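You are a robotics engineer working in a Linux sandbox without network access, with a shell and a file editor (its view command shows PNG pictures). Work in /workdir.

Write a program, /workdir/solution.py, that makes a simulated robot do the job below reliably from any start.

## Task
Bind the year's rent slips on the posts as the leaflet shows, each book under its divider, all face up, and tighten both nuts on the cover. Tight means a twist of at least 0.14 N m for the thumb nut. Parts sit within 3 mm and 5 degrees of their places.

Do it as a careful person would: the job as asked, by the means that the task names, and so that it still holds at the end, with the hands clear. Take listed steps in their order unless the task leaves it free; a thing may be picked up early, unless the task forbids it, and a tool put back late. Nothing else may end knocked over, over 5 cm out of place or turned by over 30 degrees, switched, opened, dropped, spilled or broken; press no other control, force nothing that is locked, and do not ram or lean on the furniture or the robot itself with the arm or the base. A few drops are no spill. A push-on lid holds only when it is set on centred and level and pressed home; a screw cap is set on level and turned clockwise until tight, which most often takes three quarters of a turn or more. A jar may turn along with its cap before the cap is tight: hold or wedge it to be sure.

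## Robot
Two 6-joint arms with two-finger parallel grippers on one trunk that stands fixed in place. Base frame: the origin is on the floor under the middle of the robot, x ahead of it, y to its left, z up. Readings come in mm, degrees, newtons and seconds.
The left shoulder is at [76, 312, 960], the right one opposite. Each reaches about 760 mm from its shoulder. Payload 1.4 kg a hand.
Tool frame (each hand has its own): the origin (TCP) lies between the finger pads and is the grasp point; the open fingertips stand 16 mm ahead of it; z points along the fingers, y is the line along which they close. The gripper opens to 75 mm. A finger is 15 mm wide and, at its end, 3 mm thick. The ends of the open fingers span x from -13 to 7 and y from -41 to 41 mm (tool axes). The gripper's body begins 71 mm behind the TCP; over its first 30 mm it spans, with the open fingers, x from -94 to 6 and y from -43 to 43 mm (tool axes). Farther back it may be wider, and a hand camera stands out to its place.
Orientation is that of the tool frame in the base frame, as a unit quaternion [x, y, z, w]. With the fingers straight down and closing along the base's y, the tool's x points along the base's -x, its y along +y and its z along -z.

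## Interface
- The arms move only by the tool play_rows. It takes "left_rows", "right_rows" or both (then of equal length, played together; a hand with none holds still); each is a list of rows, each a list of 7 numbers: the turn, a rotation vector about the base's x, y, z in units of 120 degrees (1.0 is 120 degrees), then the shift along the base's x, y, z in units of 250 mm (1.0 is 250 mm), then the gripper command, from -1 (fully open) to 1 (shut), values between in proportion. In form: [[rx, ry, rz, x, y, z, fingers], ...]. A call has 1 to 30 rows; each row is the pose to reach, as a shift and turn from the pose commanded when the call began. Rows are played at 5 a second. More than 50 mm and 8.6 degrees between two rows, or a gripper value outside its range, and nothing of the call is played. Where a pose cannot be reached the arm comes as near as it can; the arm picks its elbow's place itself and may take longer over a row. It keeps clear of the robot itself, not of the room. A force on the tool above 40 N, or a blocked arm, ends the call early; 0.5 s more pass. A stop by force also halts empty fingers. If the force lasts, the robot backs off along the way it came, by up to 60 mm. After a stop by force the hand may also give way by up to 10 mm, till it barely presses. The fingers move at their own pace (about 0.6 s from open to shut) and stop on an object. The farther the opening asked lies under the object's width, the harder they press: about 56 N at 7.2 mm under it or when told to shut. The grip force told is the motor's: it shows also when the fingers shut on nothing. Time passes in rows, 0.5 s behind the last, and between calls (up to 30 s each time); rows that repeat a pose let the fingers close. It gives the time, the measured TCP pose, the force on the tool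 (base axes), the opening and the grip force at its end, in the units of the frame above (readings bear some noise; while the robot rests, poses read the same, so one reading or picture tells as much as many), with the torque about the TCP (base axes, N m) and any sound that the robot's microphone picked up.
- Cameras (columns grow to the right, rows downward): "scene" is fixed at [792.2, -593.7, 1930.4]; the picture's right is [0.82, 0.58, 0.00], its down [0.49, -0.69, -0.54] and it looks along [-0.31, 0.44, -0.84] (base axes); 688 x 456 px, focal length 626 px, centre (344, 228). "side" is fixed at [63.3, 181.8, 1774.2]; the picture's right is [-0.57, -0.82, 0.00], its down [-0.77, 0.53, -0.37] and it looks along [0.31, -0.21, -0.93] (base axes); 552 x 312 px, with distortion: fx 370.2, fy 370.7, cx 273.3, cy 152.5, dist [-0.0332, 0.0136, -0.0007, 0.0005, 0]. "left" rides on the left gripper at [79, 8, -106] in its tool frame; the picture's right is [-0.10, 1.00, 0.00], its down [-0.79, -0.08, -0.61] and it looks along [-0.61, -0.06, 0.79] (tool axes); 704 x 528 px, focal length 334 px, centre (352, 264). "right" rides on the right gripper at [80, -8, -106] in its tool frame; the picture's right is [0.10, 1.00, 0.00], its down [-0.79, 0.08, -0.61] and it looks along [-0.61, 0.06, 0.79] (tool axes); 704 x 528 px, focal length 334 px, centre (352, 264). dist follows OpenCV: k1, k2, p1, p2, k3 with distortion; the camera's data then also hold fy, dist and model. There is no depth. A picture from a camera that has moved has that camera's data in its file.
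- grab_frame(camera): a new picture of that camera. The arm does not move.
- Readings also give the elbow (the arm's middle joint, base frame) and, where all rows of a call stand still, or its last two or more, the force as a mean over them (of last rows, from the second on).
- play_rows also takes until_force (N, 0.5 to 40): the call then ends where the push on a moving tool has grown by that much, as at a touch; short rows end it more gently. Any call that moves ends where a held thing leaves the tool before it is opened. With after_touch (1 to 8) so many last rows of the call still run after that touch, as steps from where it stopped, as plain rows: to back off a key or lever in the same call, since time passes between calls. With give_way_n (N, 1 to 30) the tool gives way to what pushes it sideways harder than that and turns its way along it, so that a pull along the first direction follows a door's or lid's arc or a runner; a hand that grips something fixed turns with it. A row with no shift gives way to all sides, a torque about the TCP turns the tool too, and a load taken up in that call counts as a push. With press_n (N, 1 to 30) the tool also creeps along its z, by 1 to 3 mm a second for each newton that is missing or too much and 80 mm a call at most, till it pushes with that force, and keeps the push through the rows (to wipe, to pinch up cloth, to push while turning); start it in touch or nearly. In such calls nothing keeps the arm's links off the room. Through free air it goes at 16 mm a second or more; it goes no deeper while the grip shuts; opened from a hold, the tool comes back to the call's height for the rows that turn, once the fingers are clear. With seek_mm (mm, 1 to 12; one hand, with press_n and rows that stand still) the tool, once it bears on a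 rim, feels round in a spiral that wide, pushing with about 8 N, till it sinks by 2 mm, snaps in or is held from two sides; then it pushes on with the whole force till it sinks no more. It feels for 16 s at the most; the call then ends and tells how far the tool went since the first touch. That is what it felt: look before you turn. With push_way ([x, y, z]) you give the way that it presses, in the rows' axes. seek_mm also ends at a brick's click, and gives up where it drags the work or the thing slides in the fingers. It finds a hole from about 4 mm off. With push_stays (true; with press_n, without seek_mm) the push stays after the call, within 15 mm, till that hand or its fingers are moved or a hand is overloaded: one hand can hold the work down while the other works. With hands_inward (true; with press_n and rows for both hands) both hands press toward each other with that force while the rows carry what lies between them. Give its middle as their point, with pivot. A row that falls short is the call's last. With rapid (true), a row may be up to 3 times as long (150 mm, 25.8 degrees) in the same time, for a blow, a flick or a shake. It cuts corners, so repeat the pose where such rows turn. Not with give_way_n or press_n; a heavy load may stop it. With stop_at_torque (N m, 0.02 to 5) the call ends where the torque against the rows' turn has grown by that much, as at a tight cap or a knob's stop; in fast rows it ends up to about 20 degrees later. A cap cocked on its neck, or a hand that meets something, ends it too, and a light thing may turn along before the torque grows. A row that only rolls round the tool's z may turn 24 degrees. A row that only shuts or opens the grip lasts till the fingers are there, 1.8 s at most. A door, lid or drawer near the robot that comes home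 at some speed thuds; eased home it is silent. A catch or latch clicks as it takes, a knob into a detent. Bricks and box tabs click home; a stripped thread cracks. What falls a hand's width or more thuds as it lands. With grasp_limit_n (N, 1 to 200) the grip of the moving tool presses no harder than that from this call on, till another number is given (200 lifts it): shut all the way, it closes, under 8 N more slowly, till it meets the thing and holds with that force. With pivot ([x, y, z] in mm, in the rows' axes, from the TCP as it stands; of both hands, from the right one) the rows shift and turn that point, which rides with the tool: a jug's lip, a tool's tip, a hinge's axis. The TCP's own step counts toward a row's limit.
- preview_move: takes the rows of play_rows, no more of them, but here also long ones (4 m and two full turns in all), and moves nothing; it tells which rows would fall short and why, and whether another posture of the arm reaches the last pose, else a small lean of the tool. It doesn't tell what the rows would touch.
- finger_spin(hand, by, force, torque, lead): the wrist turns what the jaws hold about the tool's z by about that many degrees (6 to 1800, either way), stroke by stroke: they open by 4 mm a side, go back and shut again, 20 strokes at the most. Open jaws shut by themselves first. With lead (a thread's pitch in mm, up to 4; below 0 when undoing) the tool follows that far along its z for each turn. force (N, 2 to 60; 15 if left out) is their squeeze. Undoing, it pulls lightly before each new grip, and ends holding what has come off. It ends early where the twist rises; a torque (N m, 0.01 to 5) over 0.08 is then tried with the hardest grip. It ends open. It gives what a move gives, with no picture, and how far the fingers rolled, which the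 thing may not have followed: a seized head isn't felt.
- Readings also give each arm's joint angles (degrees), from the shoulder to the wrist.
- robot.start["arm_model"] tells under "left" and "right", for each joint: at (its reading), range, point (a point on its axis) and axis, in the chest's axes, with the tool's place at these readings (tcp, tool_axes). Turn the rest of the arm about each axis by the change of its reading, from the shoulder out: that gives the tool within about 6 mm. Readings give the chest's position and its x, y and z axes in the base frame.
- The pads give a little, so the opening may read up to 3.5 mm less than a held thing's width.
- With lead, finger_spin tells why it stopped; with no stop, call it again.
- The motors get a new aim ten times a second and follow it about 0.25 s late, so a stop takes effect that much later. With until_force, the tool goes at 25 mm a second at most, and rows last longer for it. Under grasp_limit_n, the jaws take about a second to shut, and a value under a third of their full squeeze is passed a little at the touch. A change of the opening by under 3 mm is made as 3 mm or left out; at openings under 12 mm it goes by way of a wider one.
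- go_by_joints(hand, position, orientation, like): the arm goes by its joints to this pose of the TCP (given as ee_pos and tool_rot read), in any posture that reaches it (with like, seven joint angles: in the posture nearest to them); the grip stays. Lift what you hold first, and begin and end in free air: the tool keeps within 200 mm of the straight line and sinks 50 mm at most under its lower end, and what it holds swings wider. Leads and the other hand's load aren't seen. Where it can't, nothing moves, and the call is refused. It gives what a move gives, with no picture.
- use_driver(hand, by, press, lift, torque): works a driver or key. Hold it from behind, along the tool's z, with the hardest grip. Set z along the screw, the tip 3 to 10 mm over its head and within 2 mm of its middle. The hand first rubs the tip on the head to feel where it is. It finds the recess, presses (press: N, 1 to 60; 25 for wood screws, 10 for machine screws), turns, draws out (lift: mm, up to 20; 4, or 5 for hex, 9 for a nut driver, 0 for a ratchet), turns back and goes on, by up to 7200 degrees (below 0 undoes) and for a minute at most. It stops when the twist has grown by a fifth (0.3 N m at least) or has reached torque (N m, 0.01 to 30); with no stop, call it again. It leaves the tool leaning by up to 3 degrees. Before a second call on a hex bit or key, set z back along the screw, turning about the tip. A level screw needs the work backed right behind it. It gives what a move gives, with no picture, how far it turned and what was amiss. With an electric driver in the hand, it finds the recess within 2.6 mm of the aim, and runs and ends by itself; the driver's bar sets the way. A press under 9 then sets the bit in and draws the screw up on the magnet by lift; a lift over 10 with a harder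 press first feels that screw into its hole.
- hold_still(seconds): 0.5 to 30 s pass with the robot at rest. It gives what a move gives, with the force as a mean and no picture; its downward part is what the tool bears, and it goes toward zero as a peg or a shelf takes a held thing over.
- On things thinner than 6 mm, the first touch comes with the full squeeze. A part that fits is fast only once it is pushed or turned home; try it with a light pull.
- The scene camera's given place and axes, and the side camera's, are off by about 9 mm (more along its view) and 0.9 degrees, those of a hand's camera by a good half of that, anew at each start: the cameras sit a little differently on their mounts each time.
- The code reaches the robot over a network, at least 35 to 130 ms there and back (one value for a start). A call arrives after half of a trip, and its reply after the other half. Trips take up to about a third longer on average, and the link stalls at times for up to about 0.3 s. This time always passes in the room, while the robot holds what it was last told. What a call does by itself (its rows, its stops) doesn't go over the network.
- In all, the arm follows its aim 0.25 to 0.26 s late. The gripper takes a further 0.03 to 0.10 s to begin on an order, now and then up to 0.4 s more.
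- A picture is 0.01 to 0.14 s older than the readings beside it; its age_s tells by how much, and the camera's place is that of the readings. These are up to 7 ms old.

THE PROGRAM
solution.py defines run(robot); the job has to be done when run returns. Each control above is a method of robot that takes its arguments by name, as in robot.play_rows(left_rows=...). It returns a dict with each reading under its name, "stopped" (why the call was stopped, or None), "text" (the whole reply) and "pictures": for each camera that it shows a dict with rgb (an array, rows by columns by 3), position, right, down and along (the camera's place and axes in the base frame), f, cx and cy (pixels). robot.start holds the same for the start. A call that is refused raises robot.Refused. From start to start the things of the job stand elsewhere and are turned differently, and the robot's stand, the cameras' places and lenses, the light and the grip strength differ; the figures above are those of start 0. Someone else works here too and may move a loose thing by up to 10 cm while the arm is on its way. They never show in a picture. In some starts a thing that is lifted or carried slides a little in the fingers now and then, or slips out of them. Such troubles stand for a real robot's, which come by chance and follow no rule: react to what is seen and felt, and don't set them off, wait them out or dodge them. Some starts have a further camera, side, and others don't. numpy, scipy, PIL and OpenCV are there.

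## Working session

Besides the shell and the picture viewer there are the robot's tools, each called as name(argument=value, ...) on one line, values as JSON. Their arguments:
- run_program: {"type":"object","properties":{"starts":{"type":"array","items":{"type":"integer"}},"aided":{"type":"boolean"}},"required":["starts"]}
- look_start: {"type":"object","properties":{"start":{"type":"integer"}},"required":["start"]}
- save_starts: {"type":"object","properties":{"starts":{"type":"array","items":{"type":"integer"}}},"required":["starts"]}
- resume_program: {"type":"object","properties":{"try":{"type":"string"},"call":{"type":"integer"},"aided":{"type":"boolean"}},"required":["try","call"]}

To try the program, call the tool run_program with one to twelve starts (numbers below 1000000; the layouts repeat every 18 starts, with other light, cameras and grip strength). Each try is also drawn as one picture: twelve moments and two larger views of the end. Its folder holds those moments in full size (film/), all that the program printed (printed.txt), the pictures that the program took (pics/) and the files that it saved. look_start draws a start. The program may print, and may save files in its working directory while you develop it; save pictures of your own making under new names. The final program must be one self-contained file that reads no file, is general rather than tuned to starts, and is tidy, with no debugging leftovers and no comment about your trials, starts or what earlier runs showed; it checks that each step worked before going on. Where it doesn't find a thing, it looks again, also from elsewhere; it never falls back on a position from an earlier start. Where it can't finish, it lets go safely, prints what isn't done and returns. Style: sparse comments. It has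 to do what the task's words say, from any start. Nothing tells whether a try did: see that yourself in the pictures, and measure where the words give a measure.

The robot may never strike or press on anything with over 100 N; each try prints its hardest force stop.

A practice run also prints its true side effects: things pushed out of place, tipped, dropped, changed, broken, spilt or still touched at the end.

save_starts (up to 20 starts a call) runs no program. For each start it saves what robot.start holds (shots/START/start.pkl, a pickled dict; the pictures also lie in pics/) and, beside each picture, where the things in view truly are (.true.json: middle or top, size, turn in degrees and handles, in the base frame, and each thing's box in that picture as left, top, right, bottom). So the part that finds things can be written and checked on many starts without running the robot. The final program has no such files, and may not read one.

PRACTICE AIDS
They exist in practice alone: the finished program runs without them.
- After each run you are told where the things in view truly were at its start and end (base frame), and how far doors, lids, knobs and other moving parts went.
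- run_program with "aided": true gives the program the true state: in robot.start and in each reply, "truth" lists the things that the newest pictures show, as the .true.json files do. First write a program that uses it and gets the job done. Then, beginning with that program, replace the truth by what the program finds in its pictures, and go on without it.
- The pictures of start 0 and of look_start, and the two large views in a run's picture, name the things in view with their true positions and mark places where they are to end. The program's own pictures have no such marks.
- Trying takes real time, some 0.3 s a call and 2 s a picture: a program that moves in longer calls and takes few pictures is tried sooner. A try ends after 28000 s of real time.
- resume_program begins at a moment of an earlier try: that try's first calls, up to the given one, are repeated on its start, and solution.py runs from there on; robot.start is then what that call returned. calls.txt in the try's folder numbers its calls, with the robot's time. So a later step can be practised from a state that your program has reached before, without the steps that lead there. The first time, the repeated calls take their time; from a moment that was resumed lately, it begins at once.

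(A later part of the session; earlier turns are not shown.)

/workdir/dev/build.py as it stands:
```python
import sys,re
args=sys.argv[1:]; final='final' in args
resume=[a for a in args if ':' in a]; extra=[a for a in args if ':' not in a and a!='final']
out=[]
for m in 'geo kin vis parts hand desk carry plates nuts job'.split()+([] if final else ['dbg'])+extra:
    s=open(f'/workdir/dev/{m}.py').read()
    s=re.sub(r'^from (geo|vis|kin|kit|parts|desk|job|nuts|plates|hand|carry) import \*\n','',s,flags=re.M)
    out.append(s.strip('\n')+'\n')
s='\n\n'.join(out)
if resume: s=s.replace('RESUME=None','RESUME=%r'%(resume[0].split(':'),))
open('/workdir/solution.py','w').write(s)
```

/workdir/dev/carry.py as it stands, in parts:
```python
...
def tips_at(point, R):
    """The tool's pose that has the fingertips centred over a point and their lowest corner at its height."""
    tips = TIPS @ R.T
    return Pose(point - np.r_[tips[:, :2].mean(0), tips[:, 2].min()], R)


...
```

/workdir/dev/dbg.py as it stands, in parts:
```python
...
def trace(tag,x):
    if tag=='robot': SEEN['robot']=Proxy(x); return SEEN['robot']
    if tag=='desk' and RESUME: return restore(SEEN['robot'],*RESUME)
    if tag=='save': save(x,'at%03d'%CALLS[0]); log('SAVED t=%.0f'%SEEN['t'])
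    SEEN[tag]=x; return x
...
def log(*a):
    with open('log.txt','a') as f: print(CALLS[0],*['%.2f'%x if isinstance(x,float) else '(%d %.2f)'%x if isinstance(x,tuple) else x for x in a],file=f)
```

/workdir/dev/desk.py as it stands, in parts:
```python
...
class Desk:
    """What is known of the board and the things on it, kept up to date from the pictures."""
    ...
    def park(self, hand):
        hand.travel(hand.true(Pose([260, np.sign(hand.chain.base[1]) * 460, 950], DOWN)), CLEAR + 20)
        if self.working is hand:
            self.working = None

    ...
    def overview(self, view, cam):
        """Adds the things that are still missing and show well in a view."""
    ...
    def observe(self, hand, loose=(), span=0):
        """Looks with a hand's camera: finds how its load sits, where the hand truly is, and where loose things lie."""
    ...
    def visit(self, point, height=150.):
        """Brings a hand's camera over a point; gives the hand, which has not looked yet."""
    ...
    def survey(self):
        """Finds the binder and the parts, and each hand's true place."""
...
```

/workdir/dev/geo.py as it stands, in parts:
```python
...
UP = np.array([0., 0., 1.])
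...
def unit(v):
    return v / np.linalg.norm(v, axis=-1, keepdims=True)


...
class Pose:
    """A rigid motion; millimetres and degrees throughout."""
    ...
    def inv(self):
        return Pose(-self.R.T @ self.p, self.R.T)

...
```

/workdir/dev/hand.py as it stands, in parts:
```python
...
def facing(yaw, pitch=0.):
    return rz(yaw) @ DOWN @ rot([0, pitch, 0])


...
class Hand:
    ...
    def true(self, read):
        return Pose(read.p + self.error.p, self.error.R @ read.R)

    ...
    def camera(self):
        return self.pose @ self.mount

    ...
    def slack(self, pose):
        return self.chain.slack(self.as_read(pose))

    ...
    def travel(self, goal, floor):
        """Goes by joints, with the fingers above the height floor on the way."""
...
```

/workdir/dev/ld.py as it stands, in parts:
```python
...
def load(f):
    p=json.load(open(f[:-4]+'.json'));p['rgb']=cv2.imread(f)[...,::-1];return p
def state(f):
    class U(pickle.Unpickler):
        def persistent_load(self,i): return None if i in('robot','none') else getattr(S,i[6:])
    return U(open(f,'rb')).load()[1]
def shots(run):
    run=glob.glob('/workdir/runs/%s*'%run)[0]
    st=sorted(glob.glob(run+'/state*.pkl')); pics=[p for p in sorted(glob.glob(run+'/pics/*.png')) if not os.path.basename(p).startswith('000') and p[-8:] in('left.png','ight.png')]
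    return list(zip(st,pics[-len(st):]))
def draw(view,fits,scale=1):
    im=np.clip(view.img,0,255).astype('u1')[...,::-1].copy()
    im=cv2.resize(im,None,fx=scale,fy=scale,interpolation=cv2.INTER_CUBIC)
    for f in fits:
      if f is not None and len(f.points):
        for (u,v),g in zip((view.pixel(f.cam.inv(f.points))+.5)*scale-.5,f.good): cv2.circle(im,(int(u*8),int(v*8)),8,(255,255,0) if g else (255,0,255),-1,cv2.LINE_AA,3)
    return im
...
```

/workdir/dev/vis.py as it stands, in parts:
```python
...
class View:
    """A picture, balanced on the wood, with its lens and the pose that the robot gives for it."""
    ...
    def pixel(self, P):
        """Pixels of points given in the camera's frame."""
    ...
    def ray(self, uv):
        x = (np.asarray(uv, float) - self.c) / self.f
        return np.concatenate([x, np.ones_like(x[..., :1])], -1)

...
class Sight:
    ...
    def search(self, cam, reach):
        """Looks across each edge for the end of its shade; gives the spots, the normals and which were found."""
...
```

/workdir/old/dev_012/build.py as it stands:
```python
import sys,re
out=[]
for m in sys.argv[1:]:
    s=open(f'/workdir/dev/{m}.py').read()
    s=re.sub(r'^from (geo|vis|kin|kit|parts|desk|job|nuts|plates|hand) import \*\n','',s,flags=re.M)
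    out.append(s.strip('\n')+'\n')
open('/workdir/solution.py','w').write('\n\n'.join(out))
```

View /workdir/pics/a.png

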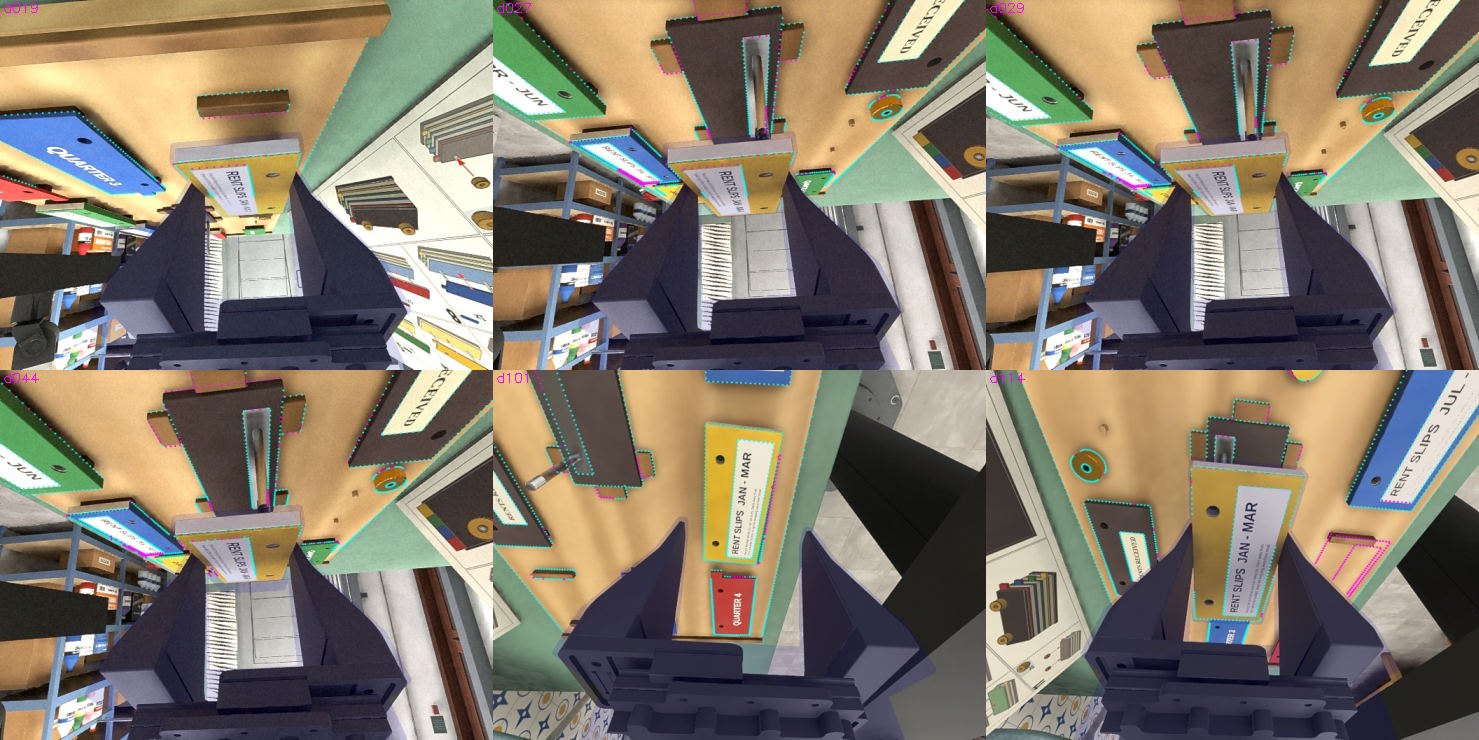

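```bash
cd /workdir; cat > dev/sum.py <<'E'
import sys,glob,re
for pat in sys.argv[1:]:
  for run in sorted(glob.glob('/workdir/runs/%s*'%pat)):
    print('==',run.split('/')[-1]); line=''; z=0; d=0; pk=0
    def flush():
        global line,z,d,pk
        if line: print(line+(' | picks %d'%pk if pk>1 else '')+(' | looks %d downs %d'%(z,d) if z else ''))
        line='';z=d=pk=0
    try: L=open(run+'/log.txt').read().split('\n')
    except OSError: continue
    takes=0
    for l in L:
        w=l.split()
        if len(w)<2 or w[1]=='see': continue
        if re.match(r'\d+ (\w+ )?(book|divider|cover|nut) [\d.]+ (left|right)',l): flush(); line=re.sub(r'\s+',' ',l)
        elif w[1]=='z':
            if w[2]=='5': z+=1
            else: d+=1
        elif w[1]=='pick': pk+=1
        elif w[1]=='take': takes+=1
        elif w[1]=='SAVED': line+=' '+w[2]+(' takes %d'%takes if takes else ''); takes=0; flush()
        elif w[1]=='placed': line+=' off '+w[-1]
        elif w[1] in('over','turn') or int(w[0])<4: pass
        elif w[1]=='AIM': line+=' AIM'
        elif w[1]=='STOP' and 'orque' not in l and len(l)<12: line+=' S'
        else: line+=' {'+re.sub(r'\s+',' ',l)[:90]+'}'
    flush()
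E
python3 dev/sum.py 019
```

```text
== 019_start1
10 yellow book 94.37 left [-2.3 -9. 7.4][141.2 -90. 24.9] [ 412.6 261.8 764. ] {23 locate yellow book 0.72 [ 645. 253. 761.]} {25 inspect yellow book 210.00 [ 117.6 235.2 11.9][ 0.3 -0.4 8. ]} | picks 2
25 yellow book 90.67 left [-2.6 5.2 7.3][137.2 -96.9 27.9] [ 412.5 259.7 764. ] {35 locate yellow book 0.80 [ 633. 238. 761.]} {37 inspect yellow book 206.02 [ 103. 219. 11.][-0. -0.4 30.8]}
37 yellow book 58.17 left [-0. 22.5 8.3][107.3 107.3 -33.8] None off 1.04 t=168 | picks 2 | looks 14 downs 8
105 yellow divider 57.76 left [-0. 22.5 9.3][107.3 107.3 -33.8] None off 0.54 t=202 | looks 3 downs 2
131 green book 29.27 left [ 0. 5.5 7.4][ 116.4 -116.4 20.5] None off 1.78 t=236 | looks 2 downs 2
155 green divider 96.35 right [-4. -8.7 8.9][-77.2 121.2 28.1] [ 409.2 102.9 756. ]
172 green divider 31.55 left [ 0. 5.5 8.4][ 116.4 -116.4 20.5] None {176 locate green divider 0.94 [ 414. 118. 756.]} {178 inspect green divider 118.00 [-110.9 93.6 5.3][ -0.1 -0.3 -21.2]}
178 green divider 29.57 left [ 0. 5.5 8.4][ 116.4 -116.4 20.5] None off 2.24 t=317 | looks 2 downs 6
209 blue book 48.41 left [-0. 21.4 8.7][110.4 110.4 -29.6] None AIM off 0.80 t=373 | looks 6 downs 5
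250 blue divider 31.18 left [ 0. 5.5 8.4][ 116.4 -116.4 20.5] None off 0.90 t=401 | looks 1 downs 2
270 red book 74.88 right [-0. -6.2 8.9][-113.4 113.4 25.1] [ 409.2 102.9 761. ]
287 red book 32.01 left [ 0. 5.5 7.4][ 116.4 -116.4 20.5] None AIM off 0.52 t=481 | looks 3 downs 8
325 red divider 28.73 left [ 0. 5.5 8.4][ 116.4 -116.4 20.5] None off 1.25 t=511 | looks 3 downs 2
349 cover 91.78 left [-2.9 19.3 7.3][ 132.9 -103.9 30.7] [ 412.4 258.4 758. ] | picks 2
367 cover 29.11 left [ 0. 5.5 7.4][ 116.4 -116.4 20.5] None off 1.07 t=563 | looks 2 downs 2
389 nut 49.52 right [-7.4 -4.3 8.8][-37.7 140.8 11.9] True {409 wrench left -30 14.36 -81.64} {531 STOP time: 856.9} t=882 takes 25 | looks 2 downs 1
550 nut 35.75 left [-5.6 4.7 9.2][ 51.7 142.1 -13.9] True {573 wrench left -25 39.57 -92.43} {659 STOP time: 1101.9} t=1121 takes 18 | picks 2 | looks 3 downs 1
== 019_start3
10 yellow book 74.88 left [-2.2 8.2 8.3][ 91.1 118.7 -28.7] [ 348.5 -209. 769. ]
26 yellow book 20.22 right [-0. 1. 9.9][124.7 124.7 -5.4] None
30 yellow book 12.14 right [-0. 1. 8.4][124.7 124.7 -5.4] None off 1.85 t=88 | looks 2 downs 2
55 yellow divider 11.89 right [-0. 1. 9.4][124.7 124.7 -5.4] None AIM off 1.66 t=131 | looks 4 downs 3
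87 green book 16.20 right [-0. -2.4 8.7][-122. 122. 10.7] None off 2.76 t=190 | looks 5 downs 7
129 green divider 38.41 right [-0.8 -1. 9.4][-123.4 123.1 2.2] None off 1.94 t=245 | looks 8 downs 4
170 blue book 12.84 right [-0. 1. 8.4][124.7 124.7 -5.4] None
173 blue book 12.08 right [-0. 1. 8.4][124.7 124.7 -5.4] None off 1.03 t=287 | looks 4 downs 2
200 blue divider 42.74 right [ -0. -21.4 9.7][-110.4 110.4 29.6] None AIM off 1.09 t=320 | looks 2 downs 2
223 red book 12.40 right [-0. 1. 8.4][124.7 124.7 -5.4] None off 0.65 t=355 | looks 3 downs 2
248 red divider 19.41 right [-0. -4.9 10. ][-116.4 116.4 20.5] None off 1.56 t=386 | looks 2 downs 2
270 cover 65.49 right [ -1. -19.4 7.4][-126.9 -106.5 -22.4] [ 351.1 -216.3 758. ] | picks 2
289 cover 10.14 right [-0. 1. 8.4][124.7 124.7 -5.4] None off 1.26 t=456 | looks 5 downs 3
319 nut 13.69 right [-3.4 -1.3 9.4][-28.7 162.7 3.8] True {340 wrench right -15 119.03 -90.97} {398 STOP time: 637.0} t=652 takes 13 | looks 3 downs 1
409 nut 18.53 right [-5.8 -2.1 9.4][-27. 152.9 6. ] True AIM {429 wrench right -15 128.36 -81.64} {489 STOP time: 830.1} t=849 takes 15 | looks 2 downs 1
== 019_start9
10 yellow book 54.94 left [-0. 22.5 8.3][107.3 107.3 -33.8] None | looks 20 downs 10
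98 yellow book 14.72 right [ -0. -15. 8.4][-124.7 124.7 5.4] None | looks 20 downs 11
190 yellow book 11.40 right [-0. 1. 9.9][124.7 124.7 -5.4] None off 2.11 t=309 | looks 2 downs 2
215 yellow divider 6.66 right [-0. 1. 9.4][124.7 124.7 -5.4] None off 2.12 t=351 | looks 2 downs 6
247 green book 7.91 right [-0. -1. 8.4][-124.7 124.7 5.4] None {250 locate green book 0.38 [189. -17. 761.]} {252 locate green book 0.81 [ 282. -218. 761.]} {254 inspect green book 207.00 [-125. -72.1 22. ][-0.6 0.6 1.9]}
254 green book 6.51 right [-0. 1. 8.4][124.7 124.7 -5.4] None off 1.38 t=402 | looks 3 downs 2
280 green divider 9.92 right [-0. 1. 9.4][124.7 124.7 -5.4] None off 1.73 t=440 | looks 3 downs 5
312 blue book 6.65 right [-0. 1. 8.4][124.7 124.7 -5.4] None off 0.89 t=468 | looks 2 downs 2
335 blue divider 16.38 right [-0. -4.9 10. ][-116.4 116.4 20.5] None off 1.19 t=498 | looks 2 downs 2
357 red book 7.32 right [-0. 1. 8.4][124.7 124.7 -5.4] None off 1.06 t=540 | looks 4 downs 5
389 red divider 9.96 right [-0. -1. 9.4][-124.7 124.7 5.4] None off 0.64 t=570 | looks 2 downs 2
411 cover 15.38 right [ 0. -1.6 7.4][-124.7 -124.7 -5.4] None off 0.62 t=598 | looks 2 downs 2
433 nut 11.43 right [-3.4 -1.3 9.4][-28.7 162.7 3.8] True {452 wrench right -15 124.38 -91.62} {508 STOP time: 764.4} t=782 takes 13 | looks 2 downs 1
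523 nut 9.81 right [-3.2 -1.8 9.4][-42.8 159.8 5.6] True AIM {543 wrench right -15 135.06 -80.94} {599 STOP time: 959.4} t=973 takes 12 | looks 2 downs 1
 AIM
```

```bash
cd /workdir; cat dev/ld.py dev/x.py; for s in 5 8 17; do python3 - <<E
import json,glob
f=sorted(glob.glob('shots/$s/pics/*scene*.true.json'))[0]
d=json.load(open(f))
for t in (d if isinstance(d,list) else d.get('things',d)):
    if 'nut' in str(t): print($s,t)
E
done; grep -v ' see ' runs/019_start3/log.txt | awk '$1>=10 && $1<=33 || $1>=170 && $1<=178' | cut -c1-150
```

```text
import sys; sys.path[:0]=['/workdir','/workdir/dev']
import importlib,glob,pickle,json,os
import solution as S
from solution import *
sys.path.insert(0,'/workdir')
def load(f):
    p=json.load(open(f[:-4]+'.json'));p['rgb']=cv2.imread(f)[...,::-1];return p
def state(f):
    class U(pickle.Unpickler):
        def persistent_load(self,i): return None if i in('robot','none') else getattr(S,i[6:])
    return U(open(f,'rb')).load()[1]
def shots(run):
    run=glob.glob('/workdir/runs/%s*'%run)[0]
    st=sorted(glob.glob(run+'/state*.pkl')); pics=[p for p in sorted(glob.glob(run+'/pics/*.png')) if not os.path.basename(p).startswith('000') and p[-8:] in('left.png','ight.png')]
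    return list(zip(st,pics[-len(st):]))
def draw(view,fits,scale=1):
    im=np.clip(view.img,0,255).astype('u1')[...,::-1].copy()
    im=cv2.resize(im,None,fx=scale,fy=scale,interpolation=cv2.INTER_CUBIC)
    for f in fits:
      if f is not None and len(f.points):
        for (u,v),g in zip((view.pixel(f.cam.inv(f.points))+.5)*scale-.5,f.good): cv2.circle(im,(int(u*8),int(v*8)),8,(255,255,0) if g else (255,0,255),-1,cv2.LINE_AA,3)
    return im
def flat(view,cam,pose,x0,x1,y0,y1,k=8):
    i,j=np.indices((int((x1-x0)*k),int((y1-y0)*k)))
    P=np.dstack([x1-(i+.5)/k,y1-(j+.5)/k,0*i]); return np.clip(view.at(view.img,view.pixel(cam.inv(pose(P)))),0,255).astype('u1')[...,::-1].copy()
np.set_printoptions(precision=2,suppress=True,linewidth=200,sign=' ')
def nut_grasp(yaw, pitch, depth=7.5):
    R = facing(yaw, pitch); tips = TIPS @ R.T
    return Pose([-tips[:,0].mean(), -tips[:,1].mean(), -depth - tips[:,2].min()], R)
TRUTH=[None]
_g=Proxy.__getattr__
def _ga(self,n):
    f=_g(self,n)
    def g(**k):
        r=f(**k)
        if r.get('truth'): TRUTH[0]=r['truth']
        return r
    return g
Proxy.__getattr__=_ga
def tr(near):
    T=TRUTH[0]; T=T['things'] if isinstance(T,dict) else T
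    return [{k:v for k,v in t.items() if k not in('name','box','size','foot_top_z')} for t in T or [] if 'nut' in t['name'] and norm(np.array(t['centre'])-near)<30]
5 {'name': 'thumb nut', 'centre': [242.0, -62.0, 736.0], 'size': [22.0, 22.0, 12.0], 'yaw': -90.0, 'tilt': 180, 'foot_top_z': [730.0, 742.0], 'box': [310, 195, 323, 207]}
5 {'name': 'thumb nut', 'centre': [455.0, -156.0, 751.0], 'size': [22.0, 22.0, 12.0], 'yaw': -86.0, 'tilt': 0, 'foot_top_z': [745.0, 757.0], 'box': [347, 287, 361, 302]}
8 {'name': 'thumb nut', 'centre': [309.0, 20.0, 739.0], 'size': [22.0, 22.0, 12.0], 'yaw': -29.0, 'tilt': 41, 'foot_top_z': [725.0, 753.0], 'box': [400, 241, 412, 252]}
8 {'name': 'thumb nut', 'centre': [435.0, -193.0, 751.0], 'size': [22.0, 22.0, 12.0], 'yaw': -53.0, 'tilt': 0, 'foot_top_z': [745.0, 757.0], 'box': [291, 190, 302, 200]}
17 {'name': 'thumb nut', 'centre': [259.0, -97.0, 740.0], 'size': [22.0, 22.0, 12.0], 'yaw': -154.0, 'tilt': 53, 'foot_top_z': [725.0, 755.0], 'box': [321, 173, 331, 182]}
17 {'name': 'thumb nut', 'centre': [541.0, -97.0, 751.0], 'size': [22.0, 22.0, 12.0], 'yaw': -56.0, 'tilt': 0, 'foot_top_z': [745.0, 757.0], 'box': [239, 268, 252, 281]}
10 yellow book 74.88 left [-2.2  8.2  8.3][ 91.1 118.7 -28.7] [ 348.5 -209.   769. ]
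12 over yellow book (200 1.00) [-1.6  0.4  0. ]
14 over yellow book (197 0.94) [-1.9  0.8  0. ]
16 pick yellow book [-0.7 -1.8] 0.03 False
26 yellow book 20.22 right [-0.   1.   9.9][124.7 124.7  -5.4] None
29 over yellow book (208 0.99) [ 2.8 -7.2  1.8]
30 yellow book 12.14 right [-0.   1.   8.4][124.7 124.7  -5.4] None
32 over yellow book (205 0.98) [-0.2  0.   0.2]
170 placed green divider (111 0.97) [ 0.3 -0.8  1.4][-0.2 -0.3  0. ] 1.94
170 SAVED t=245
170 blue book 12.84 right [-0.   1.   8.4][124.7 124.7  -5.4] None
172 over blue book (194 0.92) [ 1.  -8.2  0. ]
173 blue book 12.08 right [-0.   1.   8.4][124.7 124.7  -5.4] None
175 over blue book (206 0.98) [-0.1 -0.1  0. ]
177 over blue book (194 0.92) [-0.1 -0.1  0. ]
```

```bash
cd /workdir; cat > dev/e10.py <<'E'
def run(robot):
    robot = trace('robot', robot)
    desk = trace('desk', Desk(robot))
    desk.survey()
    T=robot.start['truth']; T=T['things'] if isinstance(T,dict) else T
    b=[t for t in T if t['name']=='post binder'][0]['centre']
    n=[t for t in T if 'nut' in t['name'] and t['tilt']>5][0]
    c=desk.binder.pose(np.r_[np.array(n['centre'][:2])-b[:2],n['centre'][2]-751])
    log('nut',c,[x.pose and x.pose.p for x in desk.nuts])
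    hand=desk.visit(c,120); desk.observe(hand,span=6); desk.observe(hand)
    for yaw,pitch,h in ((0,10,70),(0,-35,70),(0,-35,22),(0,0,22),(0,30,22),(90,-10,70),(90,-10,22),(90,30,22),(90,-40,22)):
        pose=tips_at(c+h*UP,facing(yaw,pitch))
        log(yaw,pitch,h,hand.name,hand.slack(pose))
        if hand.slack(pose)>2:
            hand.opening=75 if h>30 else 36
            hand.travel(pose,800); desk.observe(hand,span=3)
    desk.park(hand)
E
python3 dev/build.py e10
```

```text
(no output)
```

run_program(starts=[5,8,17], aided=true)

```text
start 5: the program ran to its end; ended at 44 s after 26 calls; force stops 0; side effects: none; picture: runs/020_start5/film.png
truly, at the start (base frame, mm): yellow slip book middle [537.0, 175.0, 757.0], turned -88.0 degrees; yellow divider middle [321.0, -300.0, 754.0], turned -91.0 degrees; green slip book middle [321.0, 19.0, 757.0], turned -92.0 degrees; green divider middle [537.0, -300.0, 754.0], turned -88.0 degrees; blue slip book middle [321.0, -139.0, 757.0], turned -89.0 degrees; blue divider middle [429.0, 170.0, 754.0], turned -92.0 degrees; red slip book middle [429.0, -295.0, 757.0], turned -91.0 degrees; red divider middle [321.0, 170.0, 754.0], turned -89.0 degrees; binder cover middle [541.0, 10.0, 755.0], turned -90.0 degrees; thumb nut middle [242.0, -62.0, 736.0], turned -90.0 degrees; thumb nut middle [455.0, -156.0, 751.0], turned -86.0 degrees; post binder middle [437.0, -60.0, 777.0], turned -90.0 degrees; binder work board middle [429.0, -60.0, 741.0], turned -90.0 degrees
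truly, at the end (base frame, mm): yellow slip book middle [537.0, 175.0, 757.0], turned -88.0 degrees; yellow divider middle [321.0, -300.0, 754.0], turned -91.0 degrees; green slip book middle [321.0, 19.0, 757.0], turned -92.0 degrees; green divider middle [537.0, -300.0, 754.0], turned -88.0 degrees; blue slip book middle [321.0, -139.0, 757.0], turned -89.0 degrees; blue divider middle [429.0, 170.0, 754.0], turned -92.0 degrees; red slip book middle [429.0, -295.0, 757.0], turned -91.0 degrees; red divider middle [321.0, 170.0, 754.0], turned -89.0 degrees; binder cover middle [541.0, 10.0, 755.0], turned -90.0 degrees; thumb nut middle [242.0, -62.0, 736.0], turned -90.0 degrees; thumb nut middle [455.0, -156.0, 751.0], turned -86.0 degrees

start 8: the program ran to its end; ended at 39 s after 24 calls; force stops 0; side effects: none; picture: runs/020_start8/film.png
truly, at the start (base frame, mm): yellow slip book middle [587.0, 175.0, 757.0], turned -88.0 degrees; yellow divider middle [371.0, -300.0, 754.0], turned -91.0 degrees; green slip book middle [371.0, 19.0, 757.0], turned -92.0 degrees; green divider middle [587.0, -300.0, 754.0], turned -88.0 degrees; blue slip book middle [371.0, -139.0, 757.0], turned -89.0 degrees; blue divider middle [479.0, 170.0, 754.0], turned -92.0 degrees; red slip book middle [479.0, -295.0, 757.0], turned -91.0 degrees; red divider middle [371.0, 170.0, 754.0], turned -89.0 degrees; binder cover middle [591.0, 10.0, 755.0], turned -90.0 degrees; thumb nut middle [309.0, 20.0, 739.0], turned -29.0 degrees; thumb nut middle [435.0, -193.0, 751.0], turned -53.0 degrees; post binder middle [487.0, -60.0, 777.0], turned -90.0 degrees; binder work board middle [479.0, -60.0, 741.0], turned -90.0 degrees
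truly, at the end (base frame, mm): yellow slip book middle [587.0, 175.0, 757.0], turned -88.0 degrees; yellow divider middle [371.0, -300.0, 754.0], turned -91.0 degrees; green slip book middle [371.0, 19.0, 757.0], turned -92.0 degrees; green divider middle [587.0, -300.0, 754.0], turned -88.0 degrees; blue slip book middle [371.0, -139.0, 757.0], turned -89.0 degrees; blue divider middle [479.0, 170.0, 754.0], turned -92.0 degrees; red slip book middle [479.0, -295.0, 757.0], turned -91.0 degrees; red divider middle [371.0, 170.0, 754.0], turned -89.0 degrees; binder cover middle [591.0, 10.0, 755.0], turned -90.0 degrees; thumb nut middle [309.0, 20.0, 739.0], turned -29.0 degrees; thumb nut middle [435.0, -193.0, 751.0], turned -53.0 degrees

start 17: the program ran to its end; ended at 43 s after 22 calls; force stops 0; side effects: none; picture: runs/020_start17/film.png
truly, at the start (base frame, mm): yellow slip book middle [537.0, 275.0, 757.0], turned -88.0 degrees; yellow divider middle [321.0, -200.0, 754.0], turned -91.0 degrees; green slip book middle [321.0, 119.0, 757.0], turned -92.0 degrees; green divider middle [537.0, -200.0, 754.0], turned -88.0 degrees; blue slip book middle [321.0, -39.0, 757.0], turned -89.0 degrees; blue divider middle [429.0, 270.0, 754.0], turned -92.0 degrees; red slip book middle [429.0, -195.0, 757.0], turned -91.0 degrees; red divider middle [321.0, 270.0, 754.0], turned -89.0 degrees; binder cover middle [541.0, 110.0, 755.0], turned -90.0 degrees; thumb nut middle [259.0, -97.0, 740.0], turned -154.0 degrees; thumb nut middle [541.0, -97.0, 751.0], turned -56.0 degrees; post binder middle [437.0, 40.0, 777.0], turned -90.0 degrees; binder work board middle [429.0, 40.0, 741.0], turned -90.0 degrees
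truly, at the end (base frame, mm): yellow slip book middle [537.0, 275.0, 757.0], turned -88.0 degrees; yellow divider middle [321.0, -200.0, 754.0], turned -91.0 degrees; green slip book middle [321.0, 119.0, 757.0], turned -92.0 degrees; green divider middle [537.0, -200.0, 754.0], turned -88.0 degrees; blue slip book middle [321.0, -39.0, 757.0], turned -89.0 degrees; blue divider middle [429.0, 270.0, 754.0], turned -92.0 degrees; red slip book middle [429.0, -195.0, 757.0], turned -91.0 degrees; red divider middle [321.0, 270.0, 754.0], turned -89.0 degrees; binder cover middle [541.0, 110.0, 755.0], turned -90.0 degrees; thumb nut middle [259.0, -97.0, 740.0], turned -154.0 degrees; thumb nut middle [541.0, -97.0, 751.0], turned -56.0 degrees
```

```bash
cd /workdir; for s in 5 8 17; do grep -v ' see ' runs/020_start$s/log.txt | tail -12 | cut -c1-120; done; cat > dev/t22.py <<'E'
from ld import *
rows=[]
for s in (5,8,17):
    L=open(f'/workdir/runs/020_start{s}/log.txt').read()
    import re
    c=np.array([float(x) for x in re.search(r' nut \[([^\]]*)\] \[',L).group(1).split()])
    row=[]
    for st,pic in shots(f'020_start{s}')[5:]:
        d=state(st); h=d.working; v=View(load(pic)); u=v.pixel(h.camera.inv(c))
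        im=draw(v,[]); k=int(334*24/h.camera.inv(c)[2])
        im=cv2.resize(cv2.getRectSubPix(im,(2*k,2*k),tuple(map(float,u))),(180,180),interpolation=cv2.INTER_CUBIC); row.append(im)
    row+=[row[0]*0]*(10-len(row)); rows+=[np.hstack(row[:5]),np.hstack(row[5:10])]
cv2.imwrite('/workdir/pics/a.png',np.vstack(rows))
E
cd dev; python3 t22.py
```

```text
14 0 10 70 left 28.31
16 0 -35 70 left 49.25
18 0 -35 22 left 49.25
19 STOP time: 32.6

20 0 0 22 left 47.69
21 AIM [-0.7  1.1 -0.7  0.8 -1.3 -1. ]
23 0 30 22 left 14.89
25 90 -10 70 left -34.84
25 90 -10 22 left -34.84
25 90 30 22 left -28.78
25 90 -40 22 left -44.49
10 nut [ 325.9   11.6  739. ] [array([ 455.7, -199. ,  757. ]), array([ 807., -437.,  757.])]
13 0 10 70 left 24.61
15 0 -35 70 left 50.97
17 0 -35 22 left 48.79
18 STOP time: 28.6

19 0 0 22 left 44.56
21 0 30 22 left 5.98
23 90 -10 70 left -16.75
23 90 -10 22 left -16.75
23 90 30 22 left -5.15
23 90 -40 22 left -31.06
10 nut [258.2 -99.2 740. ] [array([540.5, -97.7, 757. ]), array([264., -95., 757.])]
13 0 10 70 left 17.98
15 0 -35 70 left 48.57
17 0 -35 22 left 48.80
18 STOP time: 33.4

19 0 0 22 left 33.42
21 0 30 22 left -10.45
21 90 -10 70 left -35.65
21 90 -10 22 left -35.65
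21 90 30 22 left -30.69
21 90 -40 22 left -44.41
```

View /workdir/pics/a.png

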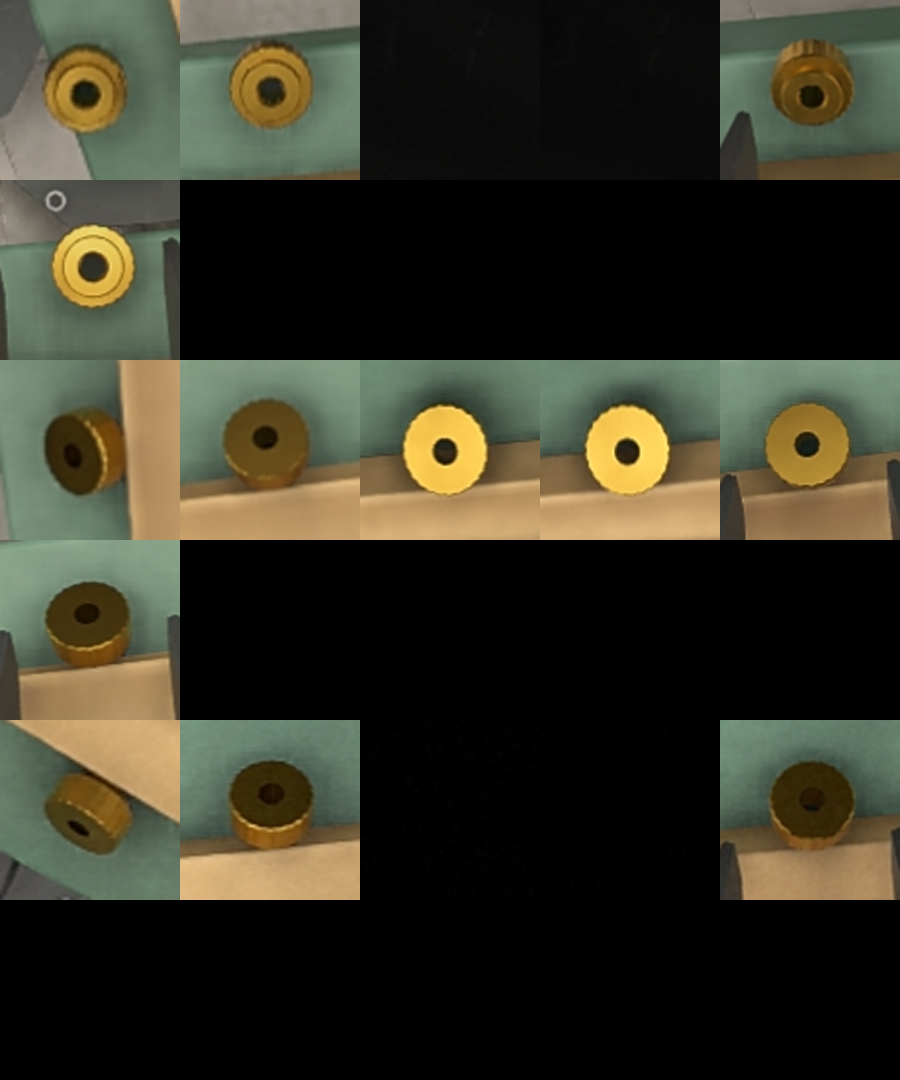

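```bash
cd /workdir; sed -n '17,21p' runs/020_start5/calls.txt | cut -c1-330; grep -n -i 'stop' runs/020_start5/printed.txt | head; awk '$1>=14' runs/020_start5/log.txt | cut -c1-140; head -14 runs/020_start8/log.txt | tail -4; python3 - <<'E'
import cv2,numpy as np
a=cv2.imread('shots/5/pics/000_scene.png'); import glob; print(glob.glob('shots/5/pics/*.png'))
b=cv2.imread('runs/020_start5/film/'+sorted(__import__('os').listdir('runs/020_start5/film'))[7])
print(a.shape,b.shape)
cv2.imwrite('pics/a.png',np.hstack([cv2.resize(a,(860,570)),cv2.resize(b,(860,570))]))
E
```

```text
17 30.9 s play_rows
18 30.9 s grab_frame
19 32.6 s play_rows
20 32.7 s grab_frame
21 35.4 s play_rows
14   see n=599 sh=0.85 err=[16.9 10.8 -3.9][ 3.7 -0.3  2.1] 
14 0 10 70 left 28.31
16   see n=664 sh=0.82 err=[16.   8.8 -3.4][ 4.1  1.6  1.7] 
16 0 -35 70 left 49.25
18   see n=12 sh=0.01 err=[16.   8.8 -3.4][ 4.1  1.6  1.7] 
18 0 -35 22 left 49.25
19 STOP time: 32.6
20   see n=20 sh=0.02 err=[16.   8.8 -3.4][ 4.1  1.6  1.7] 
20 0 0 22 left 47.69
21 AIM [-0.7  1.1 -0.7  0.8 -1.3 -1. ]
23   see n=584 sh=0.79 err=[17.2 12.2 -5.1][ 4.1  1.5  2.1] 
23 0 30 22 left 14.89
25   see n=267 sh=0.76 err=[17.8  7.2 -0.5][ 4.3  1.4  1.5] 
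25 90 -10 70 left -34.84
25 90 -10 22 left -34.84
25 90 30 22 left -28.78
25 90 -40 22 left -44.49
3 nut 0.91 [ 456. -197.  757.]
3 nut 0.53 [ 807. -437.  757.]
5   see n=979 sh=0.91 err=[13.5 -1.2  0.3][ 1.  -3.7 -3.3] 
6   see n=941 sh=0.88 err=[13.4 -1.2  0.4][ 1.1 -3.7 -3.3] 
['shots/5/pics/000_scene.png', 'shots/5/pics/000_left.png', 'shots/5/pics/000_right.png', 'shots/5/pics/000_side.png']
(456, 688, 3) (400, 640, 3)
```

View /workdir/pics/a.png

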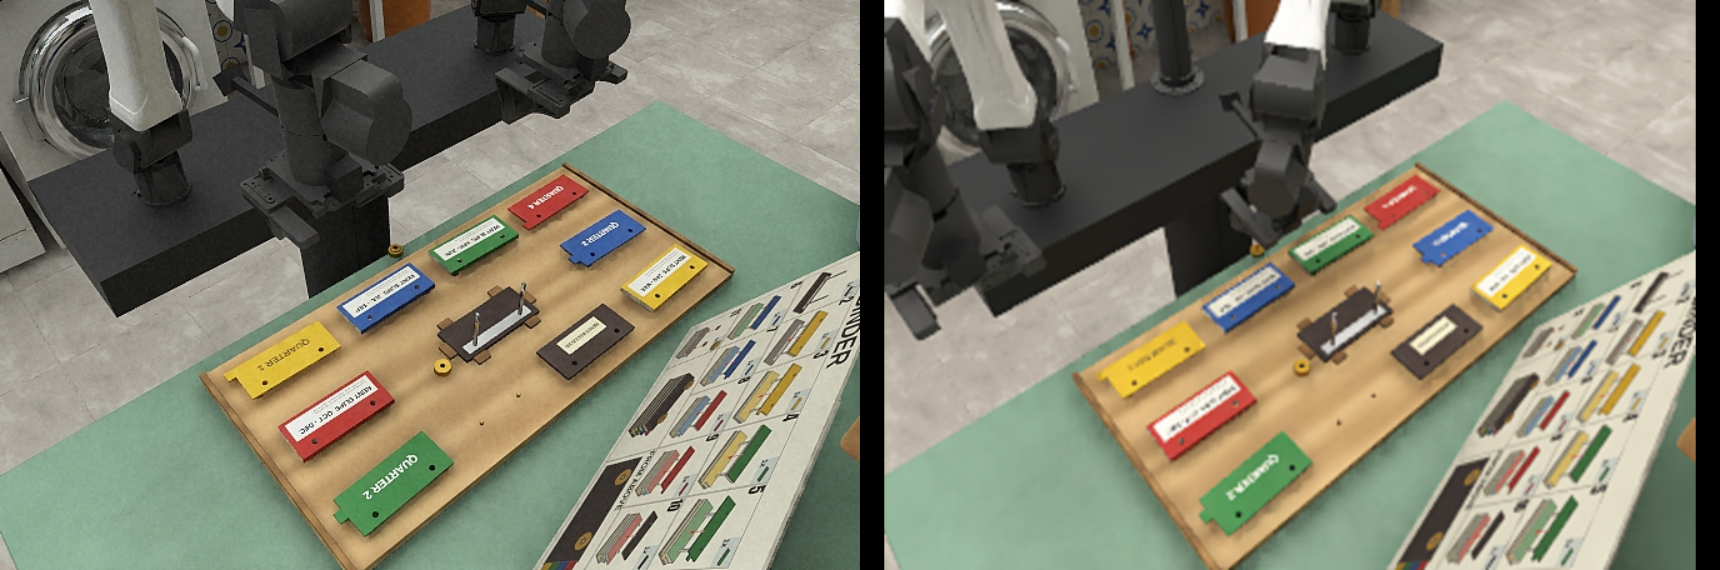

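```bash
cd /workdir/dev; cat > t23.py <<'E'
from ld import *
st=pickle.load(open('/workdir/shots/5/start.pkl','rb'))
print(np.array(st['arm_model']['left']['point']),st['arm_model']['left']['range'],st['chest position'])
ims=[]
for s in (5,8,17,1):
    v=View(load(f'/workdir/shots/{s}/pics/000_scene.png')); im=np.clip(v.img*1.6,0,255).astype('u1')[...,::-1].copy()
    if s==5:
      for uv in ((62,216),(22,144),(98,254)):
        r=v.given.R@v.ray(uv)
        print(uv,[ (v.given.p+r*(z-v.given.p[2])/r[2]).round() for z in (900,880,840,820,800,780)])
    x0,x1,y,z0,z1=-90,135,450,810,893
    C=np.array([(a,b,c) for a in(x0,x1) for b in(-y,y) for c in(z0,z1)])
    for i in range(8):
        for j in range(i):
            if (C[i]!=C[j]).sum()==1: cv2.line(im,*[tuple(map(int,v.pixel(v.given.inv(C[k])))) for k in(i,j)],(0,255,255),1)
    ims.append(im[:330,:688])
cv2.imwrite('/workdir/pics/a.png',np.vstack([np.hstack(ims[:2]),np.hstack(ims[2:])]))
E
python3 t23.py
```

```text
[[ 60.  300.  -40.9]
 [ 76.5 288.7   0. ]
 [ 76.5 288.7   0. ]
 [154.4 235.8 246.6]
 [363.   93.9 242.2]
 [396.5  71.2 168.7]
 [364.   92.8 132.9]] [[-148.0, 173.0], [-88.0, 118.0], [0.0, 0.0], [2.0, 175.0], [-88.0, 88.0], [2.0, 178.0], [-118.0, 118.0]] [-0.0, 0.0, 960.1]
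(62, 216) [array([ 195., -447.,  900.]), array([ 171., -445.,  880.]), array([ 124., -441.,  840.]), array([ 100., -439.,  820.]), array([  77., -438.,  800.]), array([  53., -436.,  780.])]
(22, 144) [array([   6., -435.,  900.]), array([ -24., -433.,  880.]), array([ -86., -428.,  840.]), array([-116., -426.,  820.]), array([-147., -423.,  800.]), array([-177., -421.,  780.])]
(98, 254) [array([ 289., -438.,  900.]), array([ 269., -436.,  880.]), array([ 229., -431.,  840.]), array([ 209., -429.,  820.]), array([ 188., -427.,  800.]), array([ 168., -424.,  780.])]
```

View /workdir/pics/a.png

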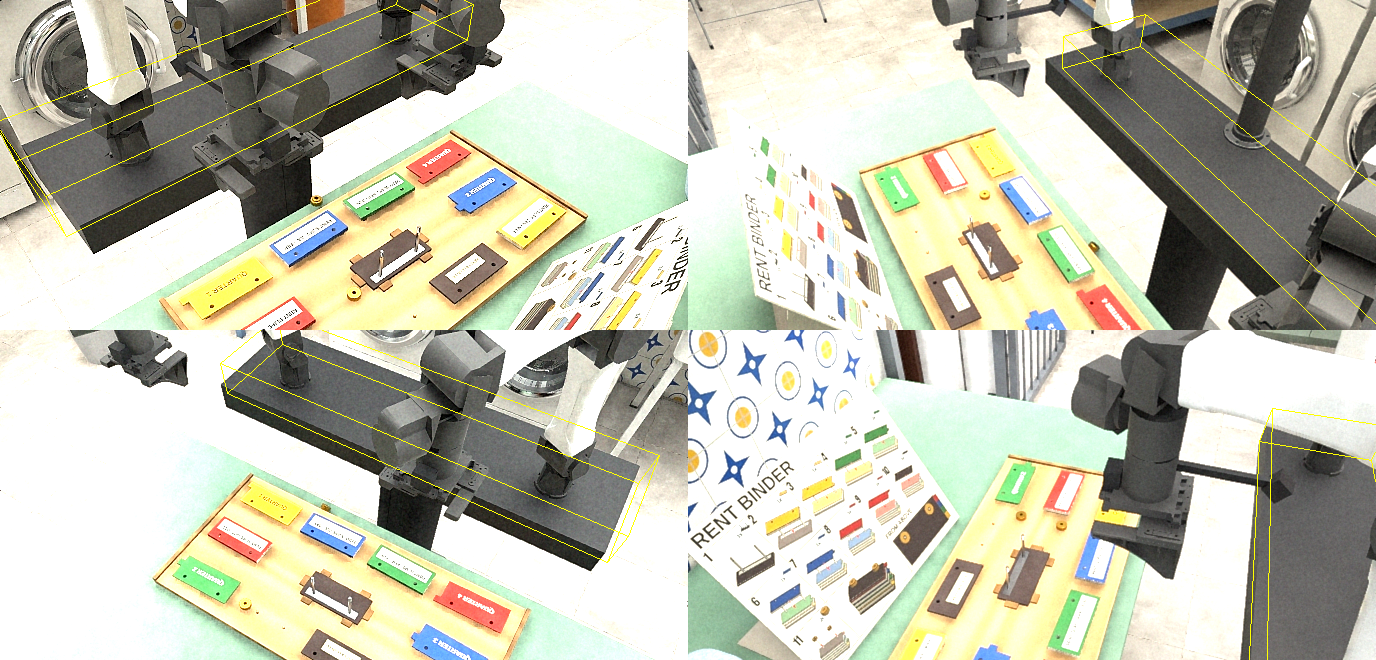

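```bash
cd /workdir/dev; cat > t24.py <<'E'
from ld import *
class R: pass
def cam(s):
    r=R(); r.start=pickle.load(open(f'/workdir/shots/{s}/start.pkl','rb'))
    d=Desk(r); v=View(r.start['pictures']['scene']); S.log=lambda *a:0; d.overview(v,v.given)
    T=json.load(open(f'/workdir/shots/{s}/pics/000_scene.true.json')); T=T['things'] if isinstance(T,dict) else T
    b=[t for t in T if t['name']=='post binder'][0]['centre']
    return v,Pose([*b[:2],751])@d.binder.pose.inv@v.given
C={s:cam(s) for s in (5,8,17)}
def tri(obs):
    A=np.zeros((3,3));b=np.zeros(3)
    for s,uv in obs:
        v,c=C[s]; r=unit(c.R@v.ray(uv)); M=np.eye(3)-np.outer(r,r); A+=M;b+=M@c.p
    return np.linalg.solve(A,b)
print(tri([(5,(62,216)),(8,(359,57)),(17,(222,63))]),tri([(5,(95,253)),(8,(357,78)),(17,(225,82))]))
for s,uv in((17,(606,210)),(17,(597,240)),(5,(22,144))):
    v,c=C[s]; r=c.R@v.ray(uv); print([(c.p+r*(z-c.p[2])/r[2]).round() for z in (880,860,840,800,780,760)])
E
python3 t24.py
```

```text
[ 154.33 -434.99  853.7 ] [ 171.47 -424.25  801.89]
[array([ 157.,  424.,  880.]), array([ 138.,  428.,  860.]), array([ 120.,  431.,  840.]), array([  83.,  438.,  800.]), array([  64.,  442.,  780.]), array([  46.,  445.,  760.])]
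[array([ 226.,  428.,  880.]), array([ 209.,  432.,  860.]), array([ 193.,  436.,  840.]), array([ 160.,  443.,  800.]), array([ 143.,  446.,  780.]), array([ 127.,  450.,  760.])]
[array([ -33., -428.,  880.]), array([ -64., -426.,  860.]), array([ -94., -423.,  840.]), array([-155., -419.,  800.]), array([-186., -417.,  780.]), array([-216., -414.,  760.])]
```

```bash
cd /workdir; python3 - <<'E'
import re,glob
for run in sorted(glob.glob('runs/019*')):
    print(run)
    L=[l for l in open(run+'/log.txt') if ' see ' not in l]
    out=''
    for l in L:
        w=l.split()
        if len(w)<2: continue
        if w[1]=='wrench': print(out); out=l.strip()+'\n  '
        if w[1]=='turn':
            t=re.search(r'\[([^\]]*)\] \[([^\]]*)\]',l)
            out+='%d:%s '%(float(w[2]),t.group(1).split()[-1])
        if w[1]=='take':
            out+='|g%s '%re.search(r'\] (\S+) (\S+)',l).group(2)
        if w[1]=='STOP': out+='STOP '
    print(out)
E
grep -v ' see ' runs/019_start1/log.txt | awk '$1>=10 && $1<=40' | cut -c1-130
```

```text
runs/019_start1

409 wrench left -30 14.36 -81.64
  |g6.08 -81:0.03 |g5.70 -81:0.14 |g5.22 -81:0.12 |g4.85 -81:0.1 |g4.52 -81:0.08 |g4.20 -81:0.1 |g3.90 -81:0.02 |g3.83 -81:0.05 |g3.51 -81:0.08 |g3.29 -81:0.09 |g3.03 -81:0.11 |g2.70 -81:0.09 |g2.33 -81:0.06 |g2.21 -81:0.1 |g1.60 -81:0.12 |g1.01 -81:0.07 |g0.82 -81:0.09 |g0.46 -81:0.12 |g0.37 -81:0.06 |g0.04 -81:0.06 |g-0.14 -81:0.1 |g-0.38 -81:0.08 |g-0.63 -81:0.02 |g-1.07 STOP -59:-0.09 |g-0.92 10:0.21 5:0.26 2:0.26 -1:0.34 -5:0.35 -8:0.38 -12:0.27 -17:0.28 -21:0.16 -26:0.06 -31:0.09 -35:0.4 -39:0.45 
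573 wrench left -25 39.57 -92.43
  |g5.32 -91:0.06 |g4.89 -91:0.07 |g4.38 -91:0.07 |g4.03 -91:0.03 |g3.68 -91:0.07 |g3.01 -91:0.03 |g2.75 -92:0.06 |g2.48 -91:0.1 |g2.00 -92:0.06 |g1.65 -92:0.09 |g1.27 -92:0.05 |g0.94 -92:0.05 |g0.56 -91:0.1 |g0.17 -91:0.02 |g-0.14 -92:0.09 |g-0.58 -91:0.08 |g-0.75 STOP 17:0.06 |g-0.67 33:0.13 27:0.02 22:0.1 17:0.25 13:0.26 9:0.33 5:0.34 1:0.56 -1:0.42 
runs/019_start3

340 wrench right -15 119.03 -90.97
  |g5.35 |g5.15 -90:0.05 |g4.58 -90:0.06 |g3.97 -91:0.09 |g3.70 -90:0.04 |g2.86 -90:0.11 |g2.19 -90:0.02 |g1.93 -90:0.08 |g0.84 -90:0.06 |g0.17 -90:0.08 |g-0.47 -90:0.06 |g-0.86 STOP 33:-0.06 |g-1.11 114:0.2 110:0.3 106:0.27 102:0.42 99:0.39 
429 wrench right -15 128.36 -81.64
  |g5.39 |g5.10 -81:0.1 |g4.55 -81:0.08 |g3.53 |g3.71 -81:0.07 |g3.15 -81:0.09 |g2.69 -81:0.11 |g2.05 -81:0.1 |g1.64 -81:0.07 |g1.06 -81:0.05 |g0.60 -81:0.06 |g0.17 -81:0.07 |g-0.44 STOP 43:-0.02 |g-0.59 |g-0.56 124:0.31 119:0.31 115:0.32 112:0.33 109:0.47 105:0.5 
runs/019_start9

452 wrench right -15 124.38 -91.62
  |g5.37 -91:0.07 |g4.67 -91:0.1 |g3.93 -91:0.12 |g3.26 -91:0.11 |g2.60 -91:0.1 |g1.90 -91:0.07 |g1.14 -91:0.1 |g0.57 -91:0.12 |g0.08 -91:0.1 |g-0.68 -90:0.18 |g-1.31 STOP 87:-0.13 |g-1.21 |g-1.46 120:0.29 116:0.38 113:0.33 110:0.35 107:0.35 104:0.43 102:0.5 
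543 wrench right -15 135.06 -80.94
  |g5.23 -80:0.08 |g4.56 -80:0.11 |g3.80 -80:0.09 |g3.13 -80:0.1 |g2.52 -80:0.1 |g1.92 -80:0.09 |g1.43 -80:0.08 |g0.81 -80:0.07 |g0.24 -80:0.13 |g-0.34 -80:0.12 |g-1.16 STOP 100:-0.1 |g-0.99 131:0.26 127:0.27 123:0.34 120:0.36 117:0.52 
10 yellow book 94.37 left [-2.3 -9.   7.4][141.2 -90.   24.9] [ 412.6  261.8  764. ]
13 over yellow book (202 1.00) [ 1.6 -1.9  0. ]
15 over yellow book (182 0.99) [ 0.8 -0.5  0. ]
17 pick yellow book [ 1.9 -3.7] 6.48 False
19 pick yellow book [ 0.5 -3.2] 1.97 False
23 locate yellow book 0.72 [ 645.  253.  761.]
25 inspect yellow book 210.00 [ 117.6  235.2   11.9][ 0.3 -0.4  8. ]
25 yellow book 90.67 left [-2.6  5.2  7.3][137.2 -96.9  27.9] [ 412.5  259.7  764. ]
27 over yellow book (210 1.00) [ 1.1 -0.8 -2.5]
29 over yellow book (193 0.96) [ 1.5 -1.2 -1.8]
31 pick yellow book [-1.5  1.7] -2.75 False
35 locate yellow book 0.80 [ 633.  238.  761.]
37 inspect yellow book 206.02 [ 103.  219.   11.][-0.  -0.4 30.8]
37 yellow book 58.17 left [-0.  22.5  8.3][107.3 107.3 -33.8] None
39 over yellow book (190 1.00) [ 0.9  1.2 -0.2]
```

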